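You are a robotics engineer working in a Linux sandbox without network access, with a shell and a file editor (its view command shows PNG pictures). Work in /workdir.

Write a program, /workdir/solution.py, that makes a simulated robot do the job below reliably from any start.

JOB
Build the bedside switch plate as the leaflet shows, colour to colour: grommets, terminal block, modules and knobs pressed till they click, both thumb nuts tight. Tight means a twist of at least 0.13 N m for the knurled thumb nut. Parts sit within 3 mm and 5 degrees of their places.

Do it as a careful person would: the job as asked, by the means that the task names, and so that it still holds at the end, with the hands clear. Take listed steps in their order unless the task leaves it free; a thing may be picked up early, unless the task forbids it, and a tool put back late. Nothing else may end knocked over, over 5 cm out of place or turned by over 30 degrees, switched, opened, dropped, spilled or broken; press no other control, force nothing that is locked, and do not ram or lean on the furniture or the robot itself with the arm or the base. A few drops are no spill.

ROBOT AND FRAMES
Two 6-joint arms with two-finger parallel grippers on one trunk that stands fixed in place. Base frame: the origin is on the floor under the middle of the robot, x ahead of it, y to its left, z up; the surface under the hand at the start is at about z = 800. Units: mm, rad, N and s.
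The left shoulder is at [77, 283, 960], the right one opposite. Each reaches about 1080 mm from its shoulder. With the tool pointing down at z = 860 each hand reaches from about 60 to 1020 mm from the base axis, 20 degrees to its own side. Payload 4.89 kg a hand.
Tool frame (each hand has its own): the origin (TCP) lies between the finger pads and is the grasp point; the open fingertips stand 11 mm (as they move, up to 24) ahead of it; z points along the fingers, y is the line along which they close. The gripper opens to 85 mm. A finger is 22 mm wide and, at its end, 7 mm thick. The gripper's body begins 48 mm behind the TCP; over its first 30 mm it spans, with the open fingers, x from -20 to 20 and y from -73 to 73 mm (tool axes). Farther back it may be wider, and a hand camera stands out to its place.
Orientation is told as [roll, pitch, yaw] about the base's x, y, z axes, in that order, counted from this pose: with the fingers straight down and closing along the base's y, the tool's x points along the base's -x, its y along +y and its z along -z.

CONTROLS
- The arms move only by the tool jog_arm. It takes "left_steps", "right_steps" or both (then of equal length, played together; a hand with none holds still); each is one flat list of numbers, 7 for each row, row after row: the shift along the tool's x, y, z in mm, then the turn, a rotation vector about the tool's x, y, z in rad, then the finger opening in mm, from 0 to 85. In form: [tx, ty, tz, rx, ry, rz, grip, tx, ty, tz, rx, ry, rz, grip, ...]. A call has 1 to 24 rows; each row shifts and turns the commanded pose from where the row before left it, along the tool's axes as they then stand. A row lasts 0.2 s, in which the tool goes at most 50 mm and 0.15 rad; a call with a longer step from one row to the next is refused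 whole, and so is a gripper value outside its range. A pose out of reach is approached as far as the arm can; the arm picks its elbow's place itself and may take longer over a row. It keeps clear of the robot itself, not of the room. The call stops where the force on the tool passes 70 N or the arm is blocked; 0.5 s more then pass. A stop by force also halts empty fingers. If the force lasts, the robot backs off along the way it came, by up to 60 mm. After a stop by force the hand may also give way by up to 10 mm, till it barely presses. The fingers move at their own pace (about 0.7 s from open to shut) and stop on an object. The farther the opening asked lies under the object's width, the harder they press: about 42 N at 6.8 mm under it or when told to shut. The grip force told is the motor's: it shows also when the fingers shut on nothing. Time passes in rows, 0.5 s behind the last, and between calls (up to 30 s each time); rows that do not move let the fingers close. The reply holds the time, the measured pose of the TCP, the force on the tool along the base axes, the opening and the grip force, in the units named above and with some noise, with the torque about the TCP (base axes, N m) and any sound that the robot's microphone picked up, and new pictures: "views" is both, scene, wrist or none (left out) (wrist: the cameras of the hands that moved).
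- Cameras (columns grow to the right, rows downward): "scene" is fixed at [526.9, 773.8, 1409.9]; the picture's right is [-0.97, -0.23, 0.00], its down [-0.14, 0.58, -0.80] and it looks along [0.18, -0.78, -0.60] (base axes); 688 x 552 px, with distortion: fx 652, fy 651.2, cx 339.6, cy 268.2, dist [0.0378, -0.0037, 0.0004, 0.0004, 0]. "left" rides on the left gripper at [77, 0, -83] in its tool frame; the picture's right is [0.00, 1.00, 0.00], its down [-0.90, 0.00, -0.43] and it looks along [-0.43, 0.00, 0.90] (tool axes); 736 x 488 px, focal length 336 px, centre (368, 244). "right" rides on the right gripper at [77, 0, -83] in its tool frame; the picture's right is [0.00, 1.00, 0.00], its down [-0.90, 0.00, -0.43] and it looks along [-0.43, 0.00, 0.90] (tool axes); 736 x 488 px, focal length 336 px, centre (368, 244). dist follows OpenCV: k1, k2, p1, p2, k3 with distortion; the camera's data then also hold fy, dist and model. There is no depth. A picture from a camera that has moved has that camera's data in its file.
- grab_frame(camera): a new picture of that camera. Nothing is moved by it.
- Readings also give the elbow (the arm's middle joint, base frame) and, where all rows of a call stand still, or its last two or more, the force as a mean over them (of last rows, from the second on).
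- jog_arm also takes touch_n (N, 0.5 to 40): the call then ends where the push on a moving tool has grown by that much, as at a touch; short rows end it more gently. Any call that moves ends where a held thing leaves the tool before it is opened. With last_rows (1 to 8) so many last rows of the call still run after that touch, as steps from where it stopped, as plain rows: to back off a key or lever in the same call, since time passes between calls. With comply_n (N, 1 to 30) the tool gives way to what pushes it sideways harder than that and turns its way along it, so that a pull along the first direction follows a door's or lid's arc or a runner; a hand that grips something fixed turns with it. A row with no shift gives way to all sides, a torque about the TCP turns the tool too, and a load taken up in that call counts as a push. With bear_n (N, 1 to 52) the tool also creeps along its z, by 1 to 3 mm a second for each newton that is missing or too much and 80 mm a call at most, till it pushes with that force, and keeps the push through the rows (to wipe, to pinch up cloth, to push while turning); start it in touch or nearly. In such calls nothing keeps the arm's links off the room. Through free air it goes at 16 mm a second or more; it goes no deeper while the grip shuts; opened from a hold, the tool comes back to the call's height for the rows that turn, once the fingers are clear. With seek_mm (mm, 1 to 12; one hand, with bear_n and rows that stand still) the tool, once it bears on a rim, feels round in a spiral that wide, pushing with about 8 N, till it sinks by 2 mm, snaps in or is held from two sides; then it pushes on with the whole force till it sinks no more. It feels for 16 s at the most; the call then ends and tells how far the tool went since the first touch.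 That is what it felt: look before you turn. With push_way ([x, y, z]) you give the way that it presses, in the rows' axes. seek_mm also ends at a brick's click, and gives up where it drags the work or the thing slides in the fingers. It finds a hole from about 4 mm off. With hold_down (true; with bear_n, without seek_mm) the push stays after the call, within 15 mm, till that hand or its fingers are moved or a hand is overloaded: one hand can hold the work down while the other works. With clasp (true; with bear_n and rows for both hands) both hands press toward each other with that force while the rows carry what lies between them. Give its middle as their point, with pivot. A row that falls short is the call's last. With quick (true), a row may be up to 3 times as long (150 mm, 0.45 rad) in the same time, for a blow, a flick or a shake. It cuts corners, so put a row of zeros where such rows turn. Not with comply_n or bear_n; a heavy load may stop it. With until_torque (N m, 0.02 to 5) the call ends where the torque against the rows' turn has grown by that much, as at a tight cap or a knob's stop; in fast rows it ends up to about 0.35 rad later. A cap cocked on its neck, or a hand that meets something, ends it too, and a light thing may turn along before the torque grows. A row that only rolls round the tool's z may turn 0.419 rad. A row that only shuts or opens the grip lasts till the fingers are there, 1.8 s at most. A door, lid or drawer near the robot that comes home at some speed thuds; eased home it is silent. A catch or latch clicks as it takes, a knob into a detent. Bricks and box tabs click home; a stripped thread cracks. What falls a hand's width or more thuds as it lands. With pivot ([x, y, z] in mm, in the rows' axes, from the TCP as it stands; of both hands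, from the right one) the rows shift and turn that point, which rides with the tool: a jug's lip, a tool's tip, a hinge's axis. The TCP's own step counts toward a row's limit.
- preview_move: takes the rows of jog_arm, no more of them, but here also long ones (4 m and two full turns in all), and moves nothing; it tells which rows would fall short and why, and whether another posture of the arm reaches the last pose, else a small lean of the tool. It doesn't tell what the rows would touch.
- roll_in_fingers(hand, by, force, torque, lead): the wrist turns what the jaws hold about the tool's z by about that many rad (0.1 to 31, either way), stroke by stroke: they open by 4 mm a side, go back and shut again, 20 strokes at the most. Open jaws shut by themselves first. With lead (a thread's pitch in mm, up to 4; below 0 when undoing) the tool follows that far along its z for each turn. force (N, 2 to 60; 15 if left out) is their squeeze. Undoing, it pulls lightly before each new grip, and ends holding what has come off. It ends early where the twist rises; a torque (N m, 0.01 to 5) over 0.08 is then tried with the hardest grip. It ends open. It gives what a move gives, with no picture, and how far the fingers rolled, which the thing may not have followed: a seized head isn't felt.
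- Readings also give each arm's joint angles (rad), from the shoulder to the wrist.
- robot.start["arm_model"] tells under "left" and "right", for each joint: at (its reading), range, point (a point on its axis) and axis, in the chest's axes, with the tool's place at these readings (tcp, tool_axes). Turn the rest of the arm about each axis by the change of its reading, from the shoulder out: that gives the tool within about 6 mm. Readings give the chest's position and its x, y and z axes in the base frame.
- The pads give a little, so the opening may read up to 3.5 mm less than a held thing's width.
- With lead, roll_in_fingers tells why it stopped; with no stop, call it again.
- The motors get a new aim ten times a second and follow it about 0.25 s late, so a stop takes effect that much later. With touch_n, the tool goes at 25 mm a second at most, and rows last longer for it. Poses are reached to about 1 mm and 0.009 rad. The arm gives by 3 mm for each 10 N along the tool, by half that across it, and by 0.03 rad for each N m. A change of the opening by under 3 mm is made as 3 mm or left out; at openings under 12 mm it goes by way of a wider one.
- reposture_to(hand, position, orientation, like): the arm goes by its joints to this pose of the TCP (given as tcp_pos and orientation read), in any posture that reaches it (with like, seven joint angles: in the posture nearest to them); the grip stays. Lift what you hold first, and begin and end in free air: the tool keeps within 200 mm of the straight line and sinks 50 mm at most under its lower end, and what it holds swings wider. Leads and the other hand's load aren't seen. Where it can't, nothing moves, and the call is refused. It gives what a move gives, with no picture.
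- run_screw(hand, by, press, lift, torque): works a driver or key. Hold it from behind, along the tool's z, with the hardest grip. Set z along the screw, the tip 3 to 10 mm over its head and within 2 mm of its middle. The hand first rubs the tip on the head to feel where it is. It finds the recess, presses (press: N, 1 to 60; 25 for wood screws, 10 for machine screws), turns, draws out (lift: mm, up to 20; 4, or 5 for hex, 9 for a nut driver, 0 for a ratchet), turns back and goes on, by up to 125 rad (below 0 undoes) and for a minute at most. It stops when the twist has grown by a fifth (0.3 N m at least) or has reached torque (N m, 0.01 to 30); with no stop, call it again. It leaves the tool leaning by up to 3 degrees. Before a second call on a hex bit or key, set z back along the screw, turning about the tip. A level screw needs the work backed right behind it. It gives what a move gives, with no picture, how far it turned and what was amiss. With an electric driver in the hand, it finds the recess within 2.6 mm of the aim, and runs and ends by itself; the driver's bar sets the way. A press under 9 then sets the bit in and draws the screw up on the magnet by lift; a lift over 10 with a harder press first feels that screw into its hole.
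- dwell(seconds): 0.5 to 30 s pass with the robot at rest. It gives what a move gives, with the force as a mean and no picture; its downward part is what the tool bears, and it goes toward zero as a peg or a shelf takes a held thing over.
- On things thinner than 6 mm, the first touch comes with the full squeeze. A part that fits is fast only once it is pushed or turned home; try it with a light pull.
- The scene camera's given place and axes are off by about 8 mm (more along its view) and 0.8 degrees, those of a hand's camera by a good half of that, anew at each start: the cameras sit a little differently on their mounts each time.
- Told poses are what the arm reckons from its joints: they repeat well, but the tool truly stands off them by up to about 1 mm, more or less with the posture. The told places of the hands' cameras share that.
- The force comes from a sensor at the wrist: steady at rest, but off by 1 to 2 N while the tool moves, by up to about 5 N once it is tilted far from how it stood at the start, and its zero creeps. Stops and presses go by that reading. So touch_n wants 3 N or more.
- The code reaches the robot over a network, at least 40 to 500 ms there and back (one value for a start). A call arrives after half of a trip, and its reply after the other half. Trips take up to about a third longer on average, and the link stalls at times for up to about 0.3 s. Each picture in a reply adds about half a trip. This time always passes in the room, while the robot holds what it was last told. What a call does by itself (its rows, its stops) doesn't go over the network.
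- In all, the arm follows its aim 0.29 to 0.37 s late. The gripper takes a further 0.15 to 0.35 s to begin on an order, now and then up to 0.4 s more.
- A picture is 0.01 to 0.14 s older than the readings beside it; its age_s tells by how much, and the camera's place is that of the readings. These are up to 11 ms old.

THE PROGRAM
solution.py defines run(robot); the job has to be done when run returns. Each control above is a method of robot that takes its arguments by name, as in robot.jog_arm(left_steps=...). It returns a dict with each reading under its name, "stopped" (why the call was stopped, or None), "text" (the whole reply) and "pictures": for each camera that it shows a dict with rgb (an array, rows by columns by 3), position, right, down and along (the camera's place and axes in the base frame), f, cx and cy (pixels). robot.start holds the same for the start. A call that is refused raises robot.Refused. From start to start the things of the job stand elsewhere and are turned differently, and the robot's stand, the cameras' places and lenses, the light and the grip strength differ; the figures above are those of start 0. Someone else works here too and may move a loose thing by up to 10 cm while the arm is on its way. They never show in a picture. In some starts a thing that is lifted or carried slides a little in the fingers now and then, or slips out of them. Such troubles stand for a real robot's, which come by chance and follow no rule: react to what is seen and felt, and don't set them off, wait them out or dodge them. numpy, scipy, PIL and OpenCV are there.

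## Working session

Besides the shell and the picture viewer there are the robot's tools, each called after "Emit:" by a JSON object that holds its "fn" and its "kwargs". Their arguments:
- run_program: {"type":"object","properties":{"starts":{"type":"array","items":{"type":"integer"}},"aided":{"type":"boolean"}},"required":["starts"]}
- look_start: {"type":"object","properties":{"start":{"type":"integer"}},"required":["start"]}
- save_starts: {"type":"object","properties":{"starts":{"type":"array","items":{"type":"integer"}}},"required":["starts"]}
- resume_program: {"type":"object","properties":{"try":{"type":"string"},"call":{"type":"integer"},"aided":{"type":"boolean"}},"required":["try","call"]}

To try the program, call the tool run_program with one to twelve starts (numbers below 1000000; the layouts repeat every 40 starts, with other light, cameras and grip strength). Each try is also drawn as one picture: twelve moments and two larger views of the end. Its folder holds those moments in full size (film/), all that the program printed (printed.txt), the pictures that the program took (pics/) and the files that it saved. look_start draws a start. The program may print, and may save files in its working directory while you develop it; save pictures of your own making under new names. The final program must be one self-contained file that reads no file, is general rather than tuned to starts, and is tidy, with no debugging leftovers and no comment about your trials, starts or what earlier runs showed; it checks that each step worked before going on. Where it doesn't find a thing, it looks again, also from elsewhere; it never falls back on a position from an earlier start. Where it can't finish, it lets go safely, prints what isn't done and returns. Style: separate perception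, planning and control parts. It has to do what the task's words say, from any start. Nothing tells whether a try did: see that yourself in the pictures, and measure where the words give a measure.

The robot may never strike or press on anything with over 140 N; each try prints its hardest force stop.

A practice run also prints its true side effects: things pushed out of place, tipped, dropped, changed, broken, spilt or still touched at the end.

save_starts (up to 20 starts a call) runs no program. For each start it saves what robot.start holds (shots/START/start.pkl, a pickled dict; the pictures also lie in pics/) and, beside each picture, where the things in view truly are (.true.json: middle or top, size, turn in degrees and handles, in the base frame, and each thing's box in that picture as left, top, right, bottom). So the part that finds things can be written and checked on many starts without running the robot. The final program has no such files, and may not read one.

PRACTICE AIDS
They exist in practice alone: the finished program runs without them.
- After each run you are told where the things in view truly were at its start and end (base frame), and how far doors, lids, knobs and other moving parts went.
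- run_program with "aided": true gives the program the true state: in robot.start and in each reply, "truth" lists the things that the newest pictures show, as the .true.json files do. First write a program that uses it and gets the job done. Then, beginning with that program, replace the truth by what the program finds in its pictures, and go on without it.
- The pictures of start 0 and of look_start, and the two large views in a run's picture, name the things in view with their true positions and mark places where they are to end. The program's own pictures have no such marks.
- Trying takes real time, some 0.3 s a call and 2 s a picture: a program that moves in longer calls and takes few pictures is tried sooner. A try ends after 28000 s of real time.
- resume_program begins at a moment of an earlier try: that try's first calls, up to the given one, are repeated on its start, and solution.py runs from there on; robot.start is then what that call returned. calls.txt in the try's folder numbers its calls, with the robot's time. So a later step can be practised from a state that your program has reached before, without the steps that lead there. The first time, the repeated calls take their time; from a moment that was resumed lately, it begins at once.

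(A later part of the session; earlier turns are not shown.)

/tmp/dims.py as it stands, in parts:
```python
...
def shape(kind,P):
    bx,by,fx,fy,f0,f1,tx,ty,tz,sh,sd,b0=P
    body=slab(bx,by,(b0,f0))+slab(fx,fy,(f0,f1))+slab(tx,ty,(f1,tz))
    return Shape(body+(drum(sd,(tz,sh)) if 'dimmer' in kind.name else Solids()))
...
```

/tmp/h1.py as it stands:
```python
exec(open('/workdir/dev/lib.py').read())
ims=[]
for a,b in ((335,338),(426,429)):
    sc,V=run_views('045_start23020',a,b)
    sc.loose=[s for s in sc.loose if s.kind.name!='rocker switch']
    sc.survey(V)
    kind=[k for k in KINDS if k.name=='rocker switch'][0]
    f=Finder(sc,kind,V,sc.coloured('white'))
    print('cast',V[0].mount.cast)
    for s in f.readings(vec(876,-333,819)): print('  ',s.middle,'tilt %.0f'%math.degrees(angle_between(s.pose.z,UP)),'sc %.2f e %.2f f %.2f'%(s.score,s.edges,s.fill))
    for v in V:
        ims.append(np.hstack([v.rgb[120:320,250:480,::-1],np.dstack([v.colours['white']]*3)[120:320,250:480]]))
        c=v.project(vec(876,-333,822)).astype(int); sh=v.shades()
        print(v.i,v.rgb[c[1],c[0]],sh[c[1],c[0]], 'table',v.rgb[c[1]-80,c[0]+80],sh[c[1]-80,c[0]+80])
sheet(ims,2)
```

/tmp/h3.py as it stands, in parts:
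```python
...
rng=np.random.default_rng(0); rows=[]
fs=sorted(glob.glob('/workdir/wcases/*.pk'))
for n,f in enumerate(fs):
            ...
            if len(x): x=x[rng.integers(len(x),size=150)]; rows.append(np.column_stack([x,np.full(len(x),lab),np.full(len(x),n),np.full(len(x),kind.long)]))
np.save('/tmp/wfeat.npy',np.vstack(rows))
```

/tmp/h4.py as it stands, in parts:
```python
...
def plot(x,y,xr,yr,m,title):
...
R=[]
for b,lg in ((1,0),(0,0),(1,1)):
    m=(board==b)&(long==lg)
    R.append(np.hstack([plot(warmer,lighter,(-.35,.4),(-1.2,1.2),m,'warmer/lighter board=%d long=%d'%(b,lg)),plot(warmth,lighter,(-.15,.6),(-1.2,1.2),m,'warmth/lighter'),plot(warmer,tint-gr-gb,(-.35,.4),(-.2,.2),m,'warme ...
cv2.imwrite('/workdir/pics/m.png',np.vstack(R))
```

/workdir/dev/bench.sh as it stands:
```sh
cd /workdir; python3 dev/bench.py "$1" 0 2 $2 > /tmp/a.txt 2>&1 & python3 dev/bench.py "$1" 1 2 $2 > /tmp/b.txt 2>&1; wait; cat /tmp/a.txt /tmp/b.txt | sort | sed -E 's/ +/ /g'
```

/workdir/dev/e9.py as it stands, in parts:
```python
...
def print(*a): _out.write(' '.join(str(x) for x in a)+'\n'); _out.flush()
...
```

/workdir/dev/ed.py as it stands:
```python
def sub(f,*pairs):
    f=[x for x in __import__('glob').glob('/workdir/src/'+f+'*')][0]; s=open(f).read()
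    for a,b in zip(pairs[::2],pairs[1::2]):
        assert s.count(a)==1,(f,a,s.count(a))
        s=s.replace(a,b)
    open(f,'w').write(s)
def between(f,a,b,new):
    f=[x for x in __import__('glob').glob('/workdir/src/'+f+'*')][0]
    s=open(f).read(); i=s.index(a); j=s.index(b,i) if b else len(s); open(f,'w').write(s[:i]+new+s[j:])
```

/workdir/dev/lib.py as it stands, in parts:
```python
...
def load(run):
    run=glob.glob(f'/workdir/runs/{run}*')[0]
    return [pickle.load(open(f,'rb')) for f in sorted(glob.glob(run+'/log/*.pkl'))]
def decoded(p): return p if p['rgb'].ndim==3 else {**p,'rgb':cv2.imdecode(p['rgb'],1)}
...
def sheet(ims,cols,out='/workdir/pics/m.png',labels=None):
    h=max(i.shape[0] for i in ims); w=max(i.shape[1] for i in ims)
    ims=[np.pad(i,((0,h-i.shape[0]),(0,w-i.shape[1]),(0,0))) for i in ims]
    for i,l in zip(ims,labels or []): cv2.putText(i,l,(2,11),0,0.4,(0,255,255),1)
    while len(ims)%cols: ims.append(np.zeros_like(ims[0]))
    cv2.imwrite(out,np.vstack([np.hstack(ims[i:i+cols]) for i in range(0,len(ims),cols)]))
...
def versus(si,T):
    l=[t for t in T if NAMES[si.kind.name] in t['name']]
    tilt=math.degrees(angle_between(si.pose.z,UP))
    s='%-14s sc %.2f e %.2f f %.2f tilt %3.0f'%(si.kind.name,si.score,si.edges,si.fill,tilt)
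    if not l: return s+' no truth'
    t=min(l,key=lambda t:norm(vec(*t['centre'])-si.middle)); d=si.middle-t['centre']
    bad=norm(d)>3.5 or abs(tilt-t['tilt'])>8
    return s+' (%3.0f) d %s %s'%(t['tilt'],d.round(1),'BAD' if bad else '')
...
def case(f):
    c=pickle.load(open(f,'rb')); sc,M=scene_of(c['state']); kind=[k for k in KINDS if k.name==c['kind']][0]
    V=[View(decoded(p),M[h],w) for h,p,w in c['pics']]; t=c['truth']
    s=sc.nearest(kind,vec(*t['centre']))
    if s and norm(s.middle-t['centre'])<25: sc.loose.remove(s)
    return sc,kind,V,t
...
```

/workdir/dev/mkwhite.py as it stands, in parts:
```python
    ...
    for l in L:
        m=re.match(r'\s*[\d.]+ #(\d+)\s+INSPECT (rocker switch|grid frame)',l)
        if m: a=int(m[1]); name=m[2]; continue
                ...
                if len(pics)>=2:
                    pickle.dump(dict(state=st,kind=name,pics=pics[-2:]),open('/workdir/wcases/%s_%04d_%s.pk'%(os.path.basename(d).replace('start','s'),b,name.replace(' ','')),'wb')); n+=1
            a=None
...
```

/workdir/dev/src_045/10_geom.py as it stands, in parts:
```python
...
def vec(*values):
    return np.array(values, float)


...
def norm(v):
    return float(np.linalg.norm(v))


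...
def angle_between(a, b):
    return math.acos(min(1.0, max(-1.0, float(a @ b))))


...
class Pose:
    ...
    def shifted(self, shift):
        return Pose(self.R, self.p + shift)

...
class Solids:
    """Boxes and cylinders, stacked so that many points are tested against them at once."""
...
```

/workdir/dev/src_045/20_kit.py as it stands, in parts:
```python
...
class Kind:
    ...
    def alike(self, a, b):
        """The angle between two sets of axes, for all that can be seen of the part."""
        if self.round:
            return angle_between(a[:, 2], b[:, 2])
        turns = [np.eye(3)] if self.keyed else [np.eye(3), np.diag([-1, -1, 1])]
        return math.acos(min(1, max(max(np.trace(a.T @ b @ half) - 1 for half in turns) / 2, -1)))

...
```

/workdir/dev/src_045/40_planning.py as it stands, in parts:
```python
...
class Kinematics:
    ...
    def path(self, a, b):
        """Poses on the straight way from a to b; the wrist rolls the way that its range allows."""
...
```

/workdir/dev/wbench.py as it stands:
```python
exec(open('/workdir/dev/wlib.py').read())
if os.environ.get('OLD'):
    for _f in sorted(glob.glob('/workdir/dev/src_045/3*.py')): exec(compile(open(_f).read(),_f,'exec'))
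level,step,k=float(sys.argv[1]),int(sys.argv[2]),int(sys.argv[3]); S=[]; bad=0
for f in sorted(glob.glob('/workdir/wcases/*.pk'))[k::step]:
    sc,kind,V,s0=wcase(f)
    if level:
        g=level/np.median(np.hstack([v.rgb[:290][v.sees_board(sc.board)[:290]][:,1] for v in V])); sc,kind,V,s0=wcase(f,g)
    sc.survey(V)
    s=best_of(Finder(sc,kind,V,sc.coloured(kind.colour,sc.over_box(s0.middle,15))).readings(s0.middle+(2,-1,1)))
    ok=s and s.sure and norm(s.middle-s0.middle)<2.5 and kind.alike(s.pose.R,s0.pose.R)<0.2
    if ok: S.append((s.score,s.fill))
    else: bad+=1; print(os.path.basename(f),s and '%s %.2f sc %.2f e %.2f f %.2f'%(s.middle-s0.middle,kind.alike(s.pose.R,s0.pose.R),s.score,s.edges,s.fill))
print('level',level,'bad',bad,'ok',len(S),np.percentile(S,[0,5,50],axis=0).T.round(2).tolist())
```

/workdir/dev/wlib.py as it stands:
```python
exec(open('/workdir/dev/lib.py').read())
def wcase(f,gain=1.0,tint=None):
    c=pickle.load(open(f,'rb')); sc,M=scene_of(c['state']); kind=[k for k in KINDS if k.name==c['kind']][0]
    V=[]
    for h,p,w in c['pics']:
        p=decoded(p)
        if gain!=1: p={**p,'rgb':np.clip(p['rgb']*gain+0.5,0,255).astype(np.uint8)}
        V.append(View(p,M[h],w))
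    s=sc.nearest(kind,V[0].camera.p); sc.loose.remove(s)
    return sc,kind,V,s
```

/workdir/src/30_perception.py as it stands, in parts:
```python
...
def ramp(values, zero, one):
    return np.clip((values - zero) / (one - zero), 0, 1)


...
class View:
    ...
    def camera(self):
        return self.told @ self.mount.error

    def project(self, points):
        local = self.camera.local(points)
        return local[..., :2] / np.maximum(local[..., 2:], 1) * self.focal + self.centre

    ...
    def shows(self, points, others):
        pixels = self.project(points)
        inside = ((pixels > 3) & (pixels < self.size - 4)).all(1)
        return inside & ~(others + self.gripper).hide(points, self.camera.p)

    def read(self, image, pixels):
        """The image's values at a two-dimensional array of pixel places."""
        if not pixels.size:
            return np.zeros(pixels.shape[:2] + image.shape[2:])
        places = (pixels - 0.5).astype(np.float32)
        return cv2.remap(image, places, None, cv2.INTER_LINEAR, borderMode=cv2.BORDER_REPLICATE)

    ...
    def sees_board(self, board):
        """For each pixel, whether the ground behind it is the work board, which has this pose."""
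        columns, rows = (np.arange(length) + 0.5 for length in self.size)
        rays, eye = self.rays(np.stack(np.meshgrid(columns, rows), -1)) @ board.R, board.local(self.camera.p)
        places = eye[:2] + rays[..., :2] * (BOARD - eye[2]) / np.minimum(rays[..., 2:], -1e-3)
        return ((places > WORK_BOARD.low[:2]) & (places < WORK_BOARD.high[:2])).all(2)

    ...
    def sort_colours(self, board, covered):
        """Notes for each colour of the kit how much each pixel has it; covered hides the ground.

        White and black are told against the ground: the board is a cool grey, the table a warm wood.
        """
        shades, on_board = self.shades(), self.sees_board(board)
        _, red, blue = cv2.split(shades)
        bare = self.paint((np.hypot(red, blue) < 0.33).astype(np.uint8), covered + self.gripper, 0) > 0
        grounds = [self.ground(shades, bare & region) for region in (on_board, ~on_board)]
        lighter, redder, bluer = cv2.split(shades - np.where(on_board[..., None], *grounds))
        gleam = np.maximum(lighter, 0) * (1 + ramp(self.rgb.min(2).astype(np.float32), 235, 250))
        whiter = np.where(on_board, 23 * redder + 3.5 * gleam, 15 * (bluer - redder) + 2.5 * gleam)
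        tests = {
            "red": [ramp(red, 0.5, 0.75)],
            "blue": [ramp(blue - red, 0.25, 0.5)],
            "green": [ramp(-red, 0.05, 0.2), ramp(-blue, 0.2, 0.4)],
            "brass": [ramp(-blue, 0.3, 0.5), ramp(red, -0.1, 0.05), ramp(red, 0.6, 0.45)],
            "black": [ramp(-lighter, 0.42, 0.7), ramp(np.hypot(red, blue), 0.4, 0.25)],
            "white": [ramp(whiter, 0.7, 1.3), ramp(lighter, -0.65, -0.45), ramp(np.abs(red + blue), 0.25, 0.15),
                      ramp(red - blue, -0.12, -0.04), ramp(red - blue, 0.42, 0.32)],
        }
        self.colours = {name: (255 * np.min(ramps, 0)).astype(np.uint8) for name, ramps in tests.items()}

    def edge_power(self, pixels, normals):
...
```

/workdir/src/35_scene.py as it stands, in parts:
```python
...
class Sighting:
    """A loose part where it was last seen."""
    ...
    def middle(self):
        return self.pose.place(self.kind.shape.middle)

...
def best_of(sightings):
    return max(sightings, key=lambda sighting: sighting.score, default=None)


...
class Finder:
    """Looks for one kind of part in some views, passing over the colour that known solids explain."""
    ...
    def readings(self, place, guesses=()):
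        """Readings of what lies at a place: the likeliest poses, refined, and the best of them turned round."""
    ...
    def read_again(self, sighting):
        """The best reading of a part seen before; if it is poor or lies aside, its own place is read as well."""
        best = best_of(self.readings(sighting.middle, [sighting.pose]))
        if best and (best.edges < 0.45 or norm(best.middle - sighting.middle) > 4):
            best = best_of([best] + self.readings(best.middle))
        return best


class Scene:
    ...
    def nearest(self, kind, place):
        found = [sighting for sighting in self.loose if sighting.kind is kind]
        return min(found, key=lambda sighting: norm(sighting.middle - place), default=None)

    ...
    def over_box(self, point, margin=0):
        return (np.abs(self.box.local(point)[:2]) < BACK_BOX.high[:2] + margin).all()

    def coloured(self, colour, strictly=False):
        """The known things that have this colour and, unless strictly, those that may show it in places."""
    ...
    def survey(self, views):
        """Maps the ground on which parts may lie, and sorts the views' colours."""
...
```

View /workdir/pics/m.png

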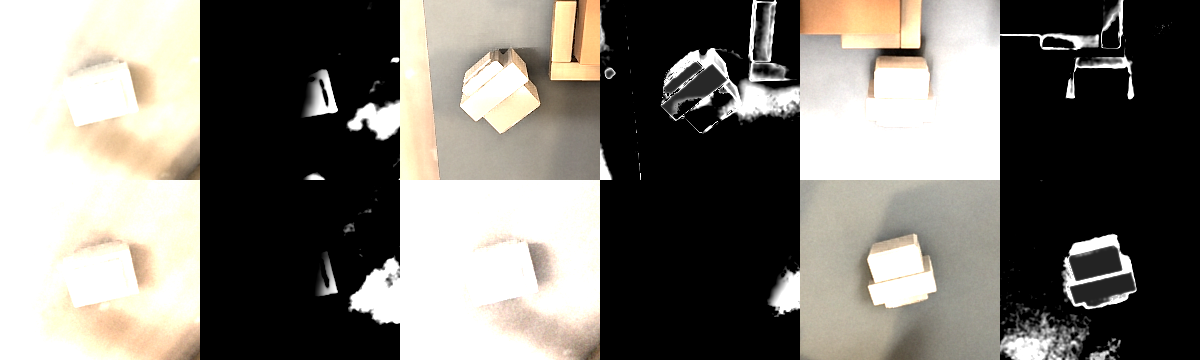

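```bash
cd /workdir && export OMP_NUM_THREADS=1 && python3 - <<'E'
exec(open('/workdir/dev/ed.py').read())
sub('30','''        gleam = np.maximum(lighter, 0) * (1 + ramp(self.rgb.min(2).astype(np.float32), 235, 250))
''','''        gleam = np.maximum(lighter, 0)
''')
sub('30','''        tests = {
            "red"''','''        glare = np.minimum(ramp(self.rgb.min(2).astype(np.float32), 205, 235), ramp(lighter, 0.1, 0.2))
        tests = {
            "red"''')
sub('30','''        self.colours = {name: (255 * np.min(ramps, 0)).astype(np.uint8) for name, ramps in tests.items()}
''','''        tests["white"] = [np.maximum(np.min(tests["white"], 0), glare)]
        self.colours = {name: (255 * np.min(ramps, 0)).astype(np.uint8) for name, ramps in tests.items()}
''')
E
python3 /tmp/h1.py | grep -E 'tilt 7[345]'; python3 dev/wbench.py 175 4 0 > /tmp/a.txt 2>&1 & python3 dev/wbench.py 150 4 1 > /tmp/b.txt 2>&1; wait; cat /tmp/a.txt /tmp/b.txt; bash dev/bench.sh ''
```

```text
   [ 876.06 -333.39  818.4 ] tilt 75 sc 0.97 e 0.58 f 0.82
   [ 876.06 -333.39  818.4 ] tilt 75 sc 0.98 e 0.59 f 0.82
   [ 875.55 -333.44  819.04] tilt 73 sc 0.99 e 0.58 f 0.86
   [ 875.67 -333.4   818.83] tilt 74 sc 0.99 e 0.59 f 0.86
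   [ 875.79 -333.48  818.61] tilt 75 sc 0.75 e 0.38 f 0.85
   [ 875.55 -333.44  819.03] tilt 73 sc 0.99 e 0.59 f 0.86
022_s15_0350_rockerswitch.pk [ 7.63  1.56 -4.23] 1.57 sc 0.30 e 0.25 f 0.49
023_s57_0170_rockerswitch.pk [16.48  8.02  2.32] 1.96 sc 0.19 e 0.16 f 0.23
024_s42_0271_rockerswitch.pk [-0.17  1.1   2.35] 0.21 sc 0.84 e 0.44 f 0.86
024_s52_0304_rockerswitch.pk [13.02 11.82 12.24] 2.09 sc 0.14 e 0.17 f 0.06
031_s115_0214_rockerswitch.pk [ 5.1  -7.39  1.09] 3.14 sc 0.42 e 0.22 f 0.46
043_s20015_0248_rockerswitch.pk [ 18.54 -14.64  -1.18] 1.43 sc 0.18 e 0.09 f 0.00
level 175.0 bad 6 ok 116 [[0.89, 0.95, 1.11], [0.41, 0.65, 0.86]]
033_s71_0085_gridframe.pk [ 49.55 -55.23  28.24] 3.11 sc 0.21 e 0.12 f 0.71
033_s76_0099_gridframe.pk [ 59.77 -58.84  10.7 ] 2.21 sc -0.18 e 0.09 f 0.78
040_s182_0198_rockerswitch.pk [11.13  6.79  5.18] 1.68 sc 0.36 e 0.21 f 0.58
level 150.0 bad 3 ok 119 [[0.91, 0.96, 1.17], [0.54, 0.77, 0.86]]
020_s6_0386_charger 2 charger sc 0.47 e 0.23 f 0.76 tilt 91 ( 90) d [ 8.9 0.7 -6. ] BAD rival 0.00 UNSURE
020_s8_0384_charger 2 charger sc 0.38 e 0.20 f 0.69 tilt 89 ( 90) d [ 3.4 -0.7 -7.9] BAD rival 0.00 UNSURE
zz ok 104 of 105, 1.1 s each [-0.09 -0.03 0.06] [0.71 0.78 0.81]
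zz ok 105 of 106, 1.1 s each [-0.08 -0.11 0.03] [0.71 0.7 0.8 ]
```

Emit:
{"fn": "save_starts", "kwargs": {"starts": [500001,500002,500003,500004,500005,500006,500007,500008,500009,500010,500011,500012,500013,500014,500015,500016,500017,500018,500019,500020]}}

```text
shots/500001: start.pkl, pics/000_scene.true.json, pics/000_right.true.json, pics/000_left.true.json
shots/500002: start.pkl, pics/000_scene.true.json, pics/000_right.true.json, pics/000_left.true.json
shots/500003: start.pkl, pics/000_scene.true.json, pics/000_right.true.json, pics/000_left.true.json
shots/500004: start.pkl, pics/000_scene.true.json, pics/000_right.true.json, pics/000_left.true.json
shots/500005: start.pkl, pics/000_scene.true.json, pics/000_right.true.json, pics/000_left.true.json
shots/500006: start.pkl, pics/000_scene.true.json, pics/000_right.true.json, pics/000_left.true.json
shots/500007: start.pkl, pics/000_scene.true.json, pics/000_right.true.json, pics/000_left.true.json
shots/500008: start.pkl, pics/000_scene.true.json, pics/000_right.true.json, pics/000_left.true.json
shots/500009: start.pkl, pics/000_scene.true.json, pics/000_right.true.json, pics/000_left.true.json
shots/500010: start.pkl, pics/000_scene.true.json, pics/000_right.true.json, pics/000_left.true.json
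shots/500011: start.pkl, pics/000_scene.true.json, pics/000_right.true.json, pics/000_left.true.json
shots/500012: start.pkl, pics/000_scene.true.json, pics/000_right.true.json, pics/000_left.true.json
shots/500013: start.pkl, pics/000_scene.true.json, pics/000_right.true.json, pics/000_left.true.json
shots/500014: start.pkl, pics/000_scene.true.json, pics/000_right.true.json, pics/000_left.true.json
shots/500015: start.pkl, pics/000_scene.true.json, pics/000_right.true.json, pics/000_left.true.json
shots/500016: start.pkl, pics/000_scene.true.json, pics/000_right.true.json, pics/000_left.true.json
shots/500017: start.pkl, pics/000_scene.true.json, pics/000_right.true.json, pics/000_left.true.json
shots/500018: start.pkl, pics/000_scene.true.json, pics/000_right.true.json, pics/000_left.true.json
shots/500019: start.pkl, pics/000_scene.true.json, pics/000_right.true.json, pics/000_left.true.json
shots/500020: start.pkl, pics/000_scene.true.json, pics/000_right.true.json, pics/000_left.true.json
```

```bash
cd /workdir && export OMP_NUM_THREADS=1 && cat > /tmp/h10.py <<'E'
exec(open('/workdir/dev/lib.py').read())
ims=[]
for old in (0,1):
  if old:
    for _f in sorted(glob.glob('/workdir/dev/src_045/3*.py')): exec(compile(open(_f).read(),_f,'exec'))
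  for f in ['020_s6_0386_charger','020_s8_0384_charger']:
    sc,kind,V,t=case('/workdir/cases/%s.pk'%f); sc.survey(V)
    s=best_of(Finder(sc,kind,V,sc.coloured(kind.colour)).readings(vec(*t['centre'])+(2,-1,1))); print(old,f,versus(s,[t]))
    for v in V:
        c=v.project(vec(*t['centre'])).astype(int); sl=np.s_[max(c[1]-80,0):c[1]+80,c[0]-80:c[0]+80]
        ims.append(np.hstack([(255*(v.rgb[sl][...,::-1]/255)**.6).astype(np.uint8),np.dstack([v.colours['black']]*3)[sl]]))
sheet(ims,4)
E
python3 /tmp/h10.py
```

```text
0 020_s6_0386_charger charger        sc 0.47 e 0.23 f 0.76 tilt  91 ( 90) d [ 8.9  0.7 -6. ] BAD
0 020_s8_0384_charger charger        sc 0.38 e 0.20 f 0.69 tilt  89 ( 90) d [ 3.4 -0.7 -7.9] BAD
1 020_s6_0386_charger charger        sc 0.48 e 0.23 f 0.75 tilt  47 ( 90) d [13.3 -0.9 -3.3] BAD
1 020_s8_0384_charger charger        sc 0.38 e 0.20 f 0.69 tilt  89 ( 90) d [ 3.4 -0.7 -7.9] BAD
```

View /workdir/pics/m.png

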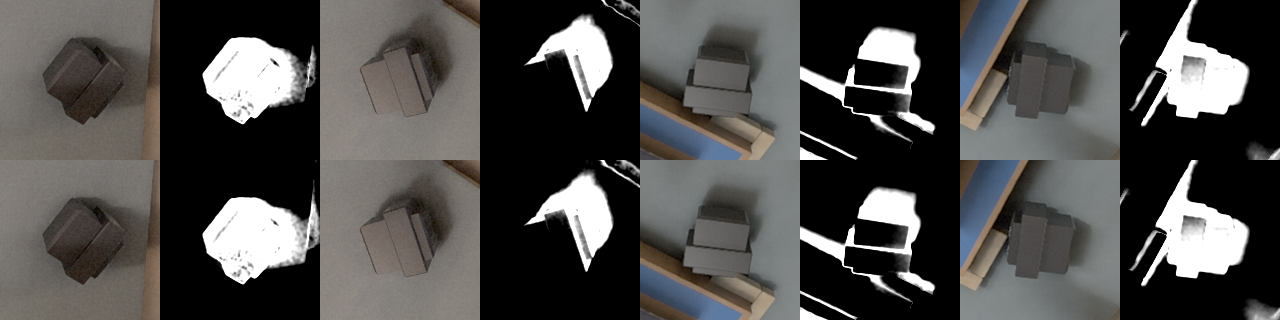

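```bash
cd /workdir && export OMP_NUM_THREADS=1 && sed -e "s/(rocker switch|grid frame)/(charger|grommet|thumb nut|red knob|blue knob|faceplate|terminal block|red dimmer|blue dimmer)/g" -e "s/<22 or/<34 or/" -e "s#/wcases/#/ocases/#" dev/mkwhite.py > dev/mkother.py && mkdir -p ocases && python3 dev/mkother.py && ls ocases | sed 's/.*_//' | sort | uniq -c
cat > /tmp/h11.py <<'E'
exec(open('/workdir/dev/lib.py').read())
R={}
for d in sorted(glob.glob('/workdir/runs/0[234]*')):
    n=int(d.split('start')[1]); f=d+'/log/0000.pkl'
    if os.path.exists(f) and os.path.getsize(f)>1e5: R[n]=pickle.load(open(f,'rb'))[2]
for d in glob.glob('/workdir/shots/*'):
    if os.path.exists(d+'/start.pkl'): R[int(os.path.basename(d))]=pickle.load(open(d+'/start.pkl','rb'))
rows=[]
for n,r in R.items():
    P=r['pictures']
    if 'left' not in P: continue
    rows.append([n]+[np.percentile(decoded(P[c])['rgb'][:290,:,1],50) for c in ('left','right','scene') if c in P]+[np.mean(decoded(P[c])['rgb'].max(2)>253)*100 for c in ('left','right')])
rows=np.array([r for r in rows if len(r)==6]); print(len(rows)); print(np.percentile(rows[:,1:],[0,5,50,95,100],axis=0))
print(rows[np.argsort(-rows[:,4:].max(1))[:8]]); print(rows[np.argsort(rows[:,1:3].min(1))[:5]]); print(rows[rows[:,0]%40==20])
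E
python3 /tmp/h11.py
```

```text
1076
    168 bluedimmer.pk
     80 blueknob.pk
    159 charger.pk
     73 faceplate.pk
    150 grommet.pk
    160 reddimmer.pk
     65 redknob.pk
     81 terminalblock.pk
    140 thumbnut.pkTraceback (most recent call last):
  File "/tmp/h11.py", line 12, in <module>
    rows.append([n]+[np.percentile(decoded(P[c])['rgb'][:290,:,1],50) for c in ('left','right','scene') if c in P]+[np.mean(decoded(P[c])['rgb'].max(2)>253)*100 for c in ('left','right')])
                                                                                                                                    ~^^^
KeyError: 'right'
```

```bash
cd /workdir && export OMP_NUM_THREADS=1 && sed -i "s/if 'left' not in P: continue/if len(P)<3: continue/" /tmp/h11.py && python3 /tmp/h11.py && python3 - <<'E'
exec(open('/workdir/dev/lib.py').read())
ims=[];lb=[]
for run in ('045_start23020','042_start6020'):
    r=pickle.load(open('/workdir/runs/%s/log/0000.pkl'%run,'rb'))[2]
    for c in ('scene','left','right'):
        im=decoded(r['pictures'][c])['rgb'][...,::-1]; ims.append(cv2.resize(im,(420,int(420*im.shape[0]/im.shape[1])))); lb.append(run+' '+c)
sheet(ims,3,labels=lb)
E
```

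```text
161
[[ 75.    81.    73.     0.     0.  ]
 [102.   106.    80.     0.     0.  ]
 [135.   135.    98.     0.     0.01]
 [168.   166.   122.     0.09   0.13]
 [223.   253.   168.    22.85  41.79]]
[[23020.     148.     253.     109.       0.      41.79]
 [   25.     223.     144.     137.      22.85     0.03]
 [  174.     187.     118.     120.       5.42     0.  ]
 [   77.     167.     189.     100.       0.05     2.01]
 [  179.     150.     177.     105.       0.       0.38]
 [   96.     146.     155.     106.       0.       0.31]
 [    6.     154.     106.      99.       0.27     0.  ]
 [  139.     131.     166.      96.       0.       0.24]]
[[20015.      75.     102.     107.       0.       0.  ]
 [   15.      91.      81.     108.       0.       0.  ]
 [  196.      93.     105.      87.       0.       0.04]
 [   71.      97.     105.      99.       0.       0.  ]
 [   55.     139.      97.      91.       0.01     0.  ]]
[[    60.      135.      131.       83.        0.01      0.  ]
 [   140.      116.      141.      103.        0.        0.01]
 [  6020.      129.      138.       92.        0.        0.01]
 [ 23020.      148.      253.      109.        0.       41.79]
 [    20.      154.      146.      111.        0.02      0.03]
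 [500020.      115.      120.       84.        0.        0.  ]]
```

View /workdir/pics/m.png

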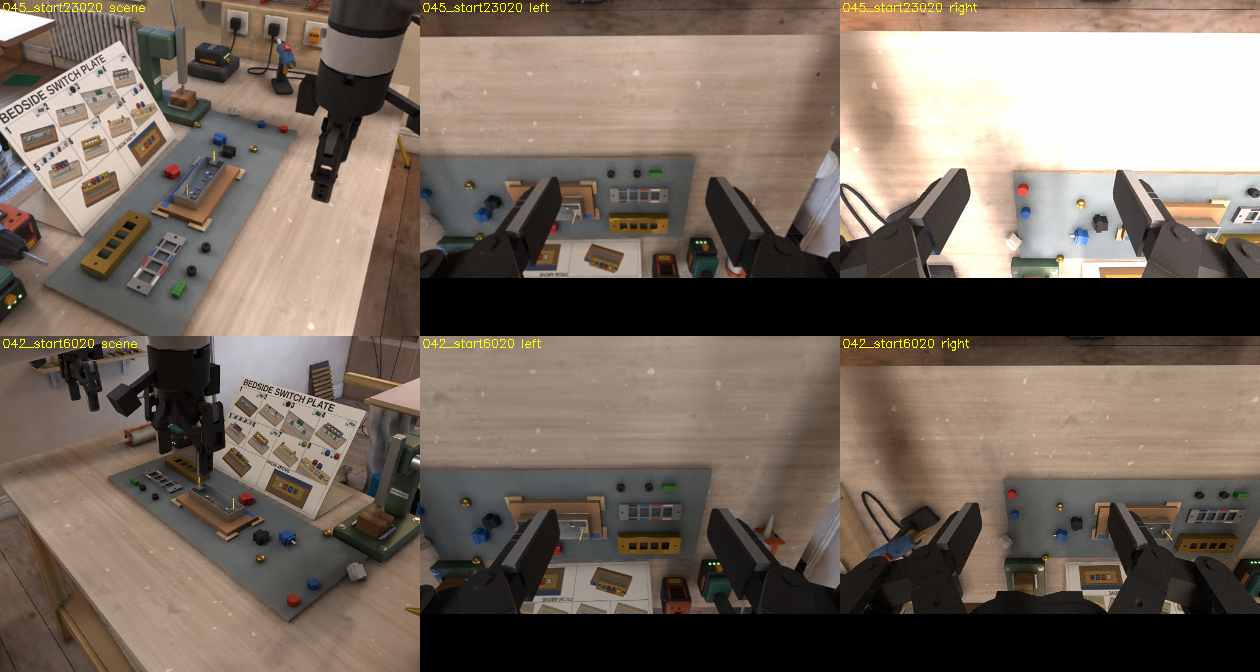

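```bash
cd /workdir && export OMP_NUM_THREADS=1 && cat > dev/obench.py <<'E'
exec(open('/workdir/dev/wlib.py').read())
if os.path.exists('/tmp/patch.py'): exec(open('/tmp/patch.py').read())
pat,level,step,k=sys.argv[1],float(sys.argv[2]),int(sys.argv[3]),int(sys.argv[4]); S={}; bad={}
for f in sorted(glob.glob('/workdir/[ow]cases/*%s*.pk'%pat))[k::step]:
    sc,kind,V,s0=wcase(f)
    if level:
        g=level/np.percentile(np.hstack([v.rgb[:290][v.sees_board(sc.board)[:290]][:,1] for v in V]),70); sc,kind,V,s0=wcase(f,g)
    sc.survey(V); F=Finder(sc,kind,V,sc.coloured(kind.colour,sc.over_box(s0.middle,15)))
    good=lambda s: s and s.sure and norm(s.middle-s0.middle)<2.5 and kind.alike(s.pose.R,s0.pose.R)<0.25
    s=best_of(F.readings(s0.middle+(2,-1,1)))
    if good(s): S.setdefault(kind.name,[]).append((s.score,s.fill))
    else:
        bad[kind.name]=bad.get(kind.name,0)+1
        r=F.read_again(Sighting(kind,s0.pose.shifted(vec(1.5,-1,0))))
        print(os.path.basename(f)[:-3],s and '%s %.2f sc %.2f e %.2f f %.2f'%((s.middle-s0.middle).round(),kind.alike(s.pose.R,s0.pose.R),s.score,s.edges,s.fill),'| guess','ok' if good(r) else 'BAD',r and 'sc %.2f e %.2f f %.2f'%(r.score,r.edges,r.fill))
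for n in S: print('zz',n,'bad',bad.get(n,0),'ok',len(S[n]),np.percentile(S[n],[0,5,50],axis=0).T.round(2).tolist())
E
python3 - <<'E'
s=open('/workdir/dev/wlib.py').read()
s=s.replace("s=sc.nearest(kind,V[0].camera.p)","s=min((s for s in sc.loose if s.kind is kind),key=lambda s:sum(angle_between(s.middle-v.camera.p,v.camera.z) for v in V))")
open('/workdir/dev/wlib.py','w').write(s)
E
mkdir -p /tmp/w && mv wcases/* /tmp/w/ && (python3 dev/obench.py '' 0 3 0 > /tmp/a.txt 2>&1 & python3 dev/obench.py '' 170 3 1 > /tmp/b.txt 2>&1; wait); mv /tmp/w/* wcases/; cat /tmp/a.txt /tmp/b.txt
```

```text
034_s131_0063_grommet [ 1.  3. -3.] 0.02 sc 1.13 e 0.69 f 0.92 | guess ok sc 1.13 e 0.65 f 0.90
034_s133_0069_grommet None | guess BAD None
034_s133_0660_bluedimmer None | guess BAD None
034_s133_0888_bluedimmer None | guess BAD None
034_s139_0395_thumbnut [-1.  3.  0.] 0.04 sc 1.15 e 0.73 f 0.75 | guess ok sc 1.16 e 0.69 f 0.76
040_s168_0373_charger [ 6.  0. -0.] 2.56 sc 0.39 e 0.16 f 0.62 | guess ok sc 0.62 e 0.47 f 0.61
041_s167_0066_grommet None | guess BAD None
041_s171_0063_grommet [-0.  2. -3.] 0.03 sc 1.18 e 0.71 f 0.91 | guess ok sc 1.18 e 0.68 f 0.89
041_s173_0400_charger [ 2. -2. -4.] 0.00 sc 0.75 e 0.48 f 0.57 | guess ok sc 0.90 e 0.63 f 0.55
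041_s176_0370_charger [ 9. -2. -3.] 0.88 sc 0.51 e 0.28 f 0.62 | guess ok sc 0.90 e 0.65 f 0.56
041_s177_0378_thumbnut [-1.  1.  2.] 0.01 sc 1.29 e 0.84 f 0.80 | guess BAD sc 1.29 e 0.84 f 0.80
042_s11032_0352_charger [4. 1. 0.] 0.03 sc 0.64 e 0.32 f 0.70 | guess ok sc 0.84 e 0.56 f 0.67
042_s3010_0447_thumbnut None | guess BAD None
042_s4012_0432_thumbnut [-1.  1.  2.] 0.01 sc 1.20 e 0.76 f 0.76 | guess BAD sc 1.19 e 0.76 f 0.76
043_s15038_0588_thumbnut None | guess ok sc 0.91 e 0.59 f 0.46
043_s18007_0066_grommet None | guess BAD None
043_s19009_0557_thumbnut None | guess BAD None
045_s21002_0462_charger [ 6.  1. -3.] 1.97 sc 0.55 e 0.31 f 0.67 | guess ok sc 0.85 e 0.61 f 0.55
045_s22013_0649_charger [ 7.  5. -7.] 1.86 sc 0.39 e 0.17 f 0.61 | guess ok sc 0.65 e 0.51 f 0.50
045_s23020_0119_grommet [-0.  0. -2.] 0.99 sc 0.67 e 0.35 f 0.83 | guess ok sc 0.73 e 0.51 f 0.82
045_s25033_0555_faceplate [-0.  6. -2.] 0.00 sc 0.83 e 0.47 f 0.79 | guess ok sc 1.15 e 0.76 f 0.77
045_s26039_0068_grommet None | guess BAD None
zz grommet bad 7 ok 35 [[0.95, 1.04, 1.21], [0.76, 0.82, 0.89]]
zz red dimmer bad 0 ok 48 [[0.98, 1.01, 1.09], [0.68, 0.78, 0.86]]
zz blue dimmer bad 2 ok 54 [[0.92, 1.0, 1.1], [0.7, 0.82, 0.88]]
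zz charger bad 6 ok 44 [[0.76, 0.86, 1.03], [0.55, 0.59, 0.88]]
zz thumb nut bad 6 ok 45 [[0.96, 1.06, 1.18], [0.69, 0.7, 0.76]]
zz terminal block bad 0 ok 38 [[1.09, 1.09, 1.32], [0.63, 0.71, 0.74]]
zz blue knob bad 0 ok 35 [[1.02, 1.08, 1.26], [0.67, 0.74, 0.89]]
zz faceplate bad 1 ok 21 [[1.16, 1.17, 1.29], [0.67, 0.69, 0.75]]
zz red knob bad 0 ok 17 [[1.12, 1.13, 1.28], [0.81, 0.81, 0.86]]
034_s127_0065_grommet None | guess BAD None
034_s130_0074_grommet None | guess BAD None
034_s131_0449_thumbnut None | guess BAD None
034_s133_0087_grommet None | guess BAD None
034_s133_0736_bluedimmer None | guess BAD None
034_s133_0965_bluedimmer None | guess BAD None
034_s137_0388_thumbnut [-2. -2. -1.] 0.00 sc 1.29 e 0.82 f 0.76 | guess BAD sc 1.29 e 0.81 f 0.78
040_s160_0458_thumbnut None | guess BAD None
040_s168_0510_thumbnut [-2. -2. -0.] 0.00 sc 1.14 e 0.66 f 0.83 | guess BAD sc 1.16 e 0.69 f 0.83
040_s169_0522_thumbnut None | guess BAD None
040_s175_0505_faceplate [-0. -1. -2.] 0.61 sc -0.41 e 0.18 f 0.56 | guess ok sc 1.12 e 0.76 f 0.56
040_s182_0356_charger [10.  2.  0.] 3.12 sc 0.59 e 0.30 f 0.64 | guess ok sc 0.82 e 0.55 f 0.65
041_s173_0068_grommet None | guess BAD None
041_s173_0362_charger [ 9. -0. -1.] 0.06 sc 0.40 e 0.18 f 0.60 | guess ok sc 0.66 e 0.52 f 0.50
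041_s188_0432_thumbnut None | guess BAD None
041_s196_0432_thumbnut None | guess BAD None
042_s11032_0071_grommet None | guess ok sc 1.21 e 0.71 f 0.85
042_s2003_0363_charger [ 5. -2. -4.] 1.99 sc 0.55 e 0.24 f 0.69 | guess ok sc 0.92 e 0.62 f 0.62
042_s3010_0068_grommet None | guess BAD None
043_s14035_0359_charger [ 3.  2. -0.] 2.28 sc 0.51 e 0.18 f 0.82 | guess ok sc 0.86 e 0.57 f 0.77
043_s15038_0209_grommet [-0.  1. -2.] 2.03 sc 0.82 e 0.34 f 0.85 | guess ok sc 1.05 e 0.65 f 0.86
043_s15038_0607_thumbnut None | guess BAD None
043_s20015_0625_blueknob [ 1. -2. -1.] 2.09 sc 0.84 e 0.44 f 0.83 | guess ok sc 1.07 e 0.63 f 0.79
045_s22013_0068_grommet None | guess BAD None
045_s22013_0620_charger [ 8. -0. -3.] 0.16 sc 0.39 e 0.22 f 0.58 | guess ok sc 0.61 e 0.49 f 0.48
045_s22013_0800_charger [ 7. -1. -7.] 0.77 sc 0.29 e 0.18 f 0.57 | guess ok sc 0.62 e 0.52 f 0.44
045_s24027_0459_charger [4. 2. 0.] 0.01 sc 0.49 e 0.25 f 0.57 | guess ok sc 0.69 e 0.47 f 0.55
zz grommet bad 8 ok 47 [[0.92, 1.1, 1.22], [0.77, 0.84, 0.9]]
zz red dimmer bad 0 ok 58 [[0.88, 0.96, 1.06], [0.62, 0.68, 0.87]]
zz blue dimmer bad 2 ok 55 [[0.93, 0.98, 1.1], [0.53, 0.78, 0.9]]
zz faceplate bad 1 ok 17 [[1.08, 1.14, 1.22], [0.59, 0.6, 0.7]]
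zz red knob bad 0 ok 17 [[1.22, 1.22, 1.31], [0.74, 0.8, 0.87]]
zz charger bad 7 ok 52 [[0.86, 0.9, 1.02], [0.57, 0.59, 0.79]]
zz thumb nut bad 8 ok 45 [[1.02, 1.06, 1.19], [0.65, 0.67, 0.73]]
zz blue knob bad 1 ok 20 [[0.98, 1.08, 1.27], [0.75, 0.76, 0.91]]
zz terminal block bad 0 ok 21 [[1.06, 1.13, 1.35], [0.73, 0.74, 0.77]]
```

```bash
cd /workdir && export OMP_NUM_THREADS=1 && python3 - <<'E'
s=open('/tmp/h3.py').read()
s=s.replace("sorted(glob.glob('/workdir/wcases/*.pk'))","sorted(glob.glob('/workdir/ocases/*charger.pk'))").replace('wfeat.npy','cfeat.npy')
open('/tmp/h3c.py','w').write(s)
s=open('/tmp/h4.py').read().replace('wfeat','cfeat').replace("((1,0),(0,0),(1,1))","((1,0),)").replace("(-1.2,1.2)","(-1.8,.6)")
s=s.replace("plot(warmth,lighter,(-.15,.6),(-1.8,.6),m,'warmth/lighter')","plot(red-gr,lighter,(-.2,.3),(-1.8,.6),m,'redder/lighter')").replace("plot(warmer,tint-gr-gb,(-.35,.4),(-.2,.2),m,'warmer/tint')","plot(tint-gr-gb,lighter,(-.2,.3),(-1.8,.6),m,'tinter/lighter')")
open('/tmp/h4c.py','w').write(s)
E
python3 /tmp/h3c.py && python3 /tmp/h4c.py && cp pics/m.png /tmp/m1.png && cat > /tmp/h12.py <<'E'
exec(open('/workdir/dev/wlib.py').read())
if os.path.exists('/tmp/patch.py'): exec(open('/tmp/patch.py').read())
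ims=[]
for f in '040_s168_0373 041_s176_0370 045_s22013_0649 041_s173_0362 045_s22013_0800 043_s14035_0359'.split():
    sc,kind,V,s=wcase('/workdir/ocases/%s_charger.pk'%f); sc.survey(V)
    for v in V:
        c=v.project(s.middle).astype(int); sl=np.s_[max(c[1]-80,0):c[1]+80,c[0]-80:c[0]+80]
        ims.append(np.hstack([(255*(v.rgb[sl][...,::-1]/255)**.6).astype(np.uint8),np.dstack([v.colours['black']]*3)[sl]]))
sheet(ims,4)
E
python3 /tmp/h12.py; python3 -c "
import cv2,numpy as np
a,b=cv2.imread('/tmp/m1.png'),cv2.imread('/workdir/pics/m.png'); cv2.imwrite('/workdir/pics/m.png',np.vstack([a,np.pad(b,((0,0),(0,a.shape[1]-b.shape[1]),(0,0)))]))"
```

```text
(no output)
```

View /workdir/pics/m.png

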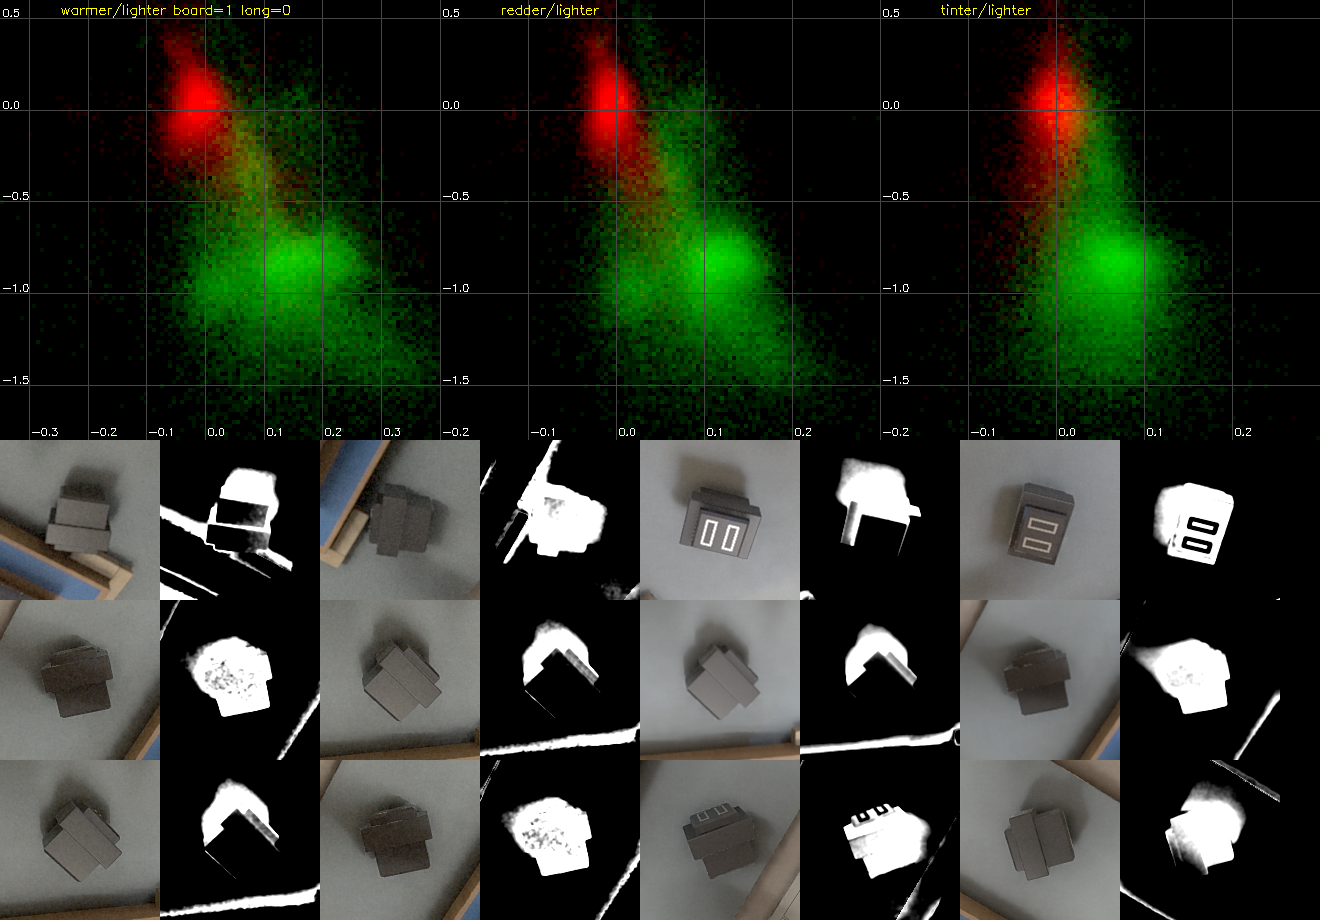

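```bash
cd /workdir && export OMP_NUM_THREADS=1 && python3 - <<'E'
s=open('/tmp/h3c.py').read()
s=s.replace("sorted(glob.glob('/workdir/ocases/*charger.pk'))","sorted(glob.glob('/workdir/ocases/*charger.pk')+glob.glob('/workdir/ocases/*grommet.pk'))").replace("v.rgb.max(2),v.rgb.min(2)]","cv2.blur(red+blue,(5,5)),cv2.blur(red-blue,(5,5))]").replace("kind.long)","kind.round)").replace("(101,101)","(61,61)")
s=s.replace("        z=np.zeros(v.rgb","        if not v.shows(s.middle[None],Solids())[0]: continue\n        z=np.zeros(v.rgb")
open('/tmp/h3c.py','w').write(s)
E
python3 /tmp/h3c.py; cat > /tmp/h13.py <<'E'
import numpy as np
from scipy.optimize import minimize
np.set_printoptions(suppress=True,precision=3,linewidth=200)
def ramp(v,a,b): return np.clip((v-a)/(b-a),0,1)
X=np.load('/tmp/cfeat.npy'); light,red,blue,gl,gr,gb,board,st,sw,lab,case,rnd=X.T; case=case.astype(int)
lighter=light-gl; tinter=st-gr-gb; warmer=sw-gr+gb; rawt=red+blue-gr-gb
def report(name,y):
    y=np.minimum(y,ramp(np.hypot(red,blue),.4,.25)); out=name.ljust(28)
    for r in (0,1):
        m=(rnd==r)&(board==1); e=np.maximum(2*y-1,0)
        f=[np.bincount(case[m&(lab==l)],e[m&(lab==l)],500)/np.maximum(np.bincount(case[m&(lab==l)],minlength=500),1) for l in (1,0)]
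        k=np.unique(case[m&(lab==1)]); out+=' | tp %.3f fp %.3f worst %s'%(y[m&(lab==1)].mean(),y[m&(lab==0)].mean(),np.sort((f[0]-f[1])[k])[[0,2,9,20]])
    print(out)
report('old',ramp(-lighter,.42,.7))
m=board==1; A=np.column_stack([lighter,tinter,warmer,np.ones(len(m))])[m]; y=lab[m]*2-1; wt=np.where(y>0,1/(y>0).sum(),1/(y<0).sum())
r=minimize(lambda w:(wt/(1+np.exp(np.clip(y*(A@w),-30,30)))).sum()+1e-6*(w**2).sum(),np.array([-8,50,0,-4.])); print(-r.x[-1]/r.x[:-1],r.fun)
for a,b in ((1.5,15),(1.5,20),(1.7,15),(1.7,20),(1.3,20),(1.5,25)):
    report(str((a,b)),ramp(-a*lighter+b*tinter,.7,1.3))
    report(str((a,b))+' floor',ramp(-a*lighter+b*np.maximum(tinter,-.015),.7,1.3))
    report(str((a,b))+' raw',ramp(-a*lighter+b*rawt,.7,1.3))
E
python3 /tmp/h13.py
```

```text
old                          | tp 0.868 fp 0.036 worst [0.426 0.449 0.537 0.592] | tp 0.989 fp 0.010 worst [0.845 0.867 0.924 0.951]
[-0.722  0.064  0.301] 0.05994009199430761
(1.5, 15)                    | tp 0.933 fp 0.015 worst [0.592 0.672 0.727 0.817] | tp 0.991 fp 0.005 worst [0.874 0.916 0.924 0.97 ]
(1.5, 15) floor              | tp 0.935 fp 0.020 worst [0.586 0.67  0.711 0.813] | tp 0.992 fp 0.006 worst [0.874 0.906 0.93  0.97 ]
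(1.5, 15) raw                | tp 0.920 fp 0.018 worst [0.582 0.64  0.709 0.784] | tp 0.981 fp 0.007 worst [0.833 0.851 0.894 0.935]
(1.5, 20)                    | tp 0.948 fp 0.016 worst [0.707 0.741 0.809 0.853] | tp 0.991 fp 0.007 worst [0.875 0.906 0.928 0.97 ]
(1.5, 20) floor              | tp 0.951 fp 0.021 worst [0.698 0.726 0.801 0.853] | tp 0.992 fp 0.008 worst [0.875 0.906 0.928 0.972]
(1.5, 20) raw                | tp 0.930 fp 0.022 worst [0.681 0.707 0.778 0.809] | tp 0.977 fp 0.010 worst [0.807 0.835 0.887 0.921]
(1.7, 15)                    | tp 0.943 fp 0.022 worst [0.621 0.689 0.747 0.835] | tp 0.994 fp 0.008 worst [0.874 0.924 0.941 0.974]
(1.7, 15) floor              | tp 0.944 fp 0.028 worst [0.613 0.681 0.737 0.825] | tp 0.994 fp 0.009 worst [0.874 0.91  0.943 0.976]
(1.7, 15) raw                | tp 0.933 fp 0.024 worst [0.618 0.673 0.737 0.81 ] | tp 0.988 fp 0.010 worst [0.871 0.899 0.916 0.95 ]
(1.7, 20)                    | tp 0.955 fp 0.022 worst [0.723 0.747 0.812 0.866] | tp 0.993 fp 0.010 worst [0.875 0.918 0.937 0.975]
(1.7, 20) floor              | tp 0.957 fp 0.029 worst [0.688 0.747 0.807 0.863] | tp 0.994 fp 0.011 worst [0.875 0.904 0.943 0.975]
(1.7, 20) raw                | tp 0.942 fp 0.028 worst [0.706 0.73  0.789 0.829] | tp 0.985 fp 0.013 worst [0.849 0.874 0.904 0.94 ]
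(1.3, 20)                    | tp 0.936 fp 0.011 worst [0.669 0.713 0.778 0.837] | tp 0.985 fp 0.005 worst [0.841 0.868 0.913 0.951]
(1.3, 20) floor              | tp 0.940 fp 0.014 worst [0.662 0.712 0.774 0.833] | tp 0.987 fp 0.005 worst [0.869 0.876 0.92  0.954]
(1.3, 20) raw                | tp 0.914 fp 0.016 worst [0.643 0.674 0.748 0.779] | tp 0.964 fp 0.008 worst [0.749 0.803 0.846 0.9  ]
(1.5, 25)                    | tp 0.957 fp 0.019 worst [0.756 0.797 0.828 0.873] | tp 0.990 fp 0.010 worst [0.874 0.898 0.933 0.965]
(1.5, 25) floor              | tp 0.960 fp 0.023 worst [0.756 0.787 0.828 0.874] | tp 0.992 fp 0.010 worst [0.878 0.906 0.936 0.967]
(1.5, 25) raw                | tp 0.936 fp 0.028 worst [0.725 0.742 0.797 0.815] | tp 0.973 fp 0.016 worst [0.774 0.824 0.871 0.908]
```

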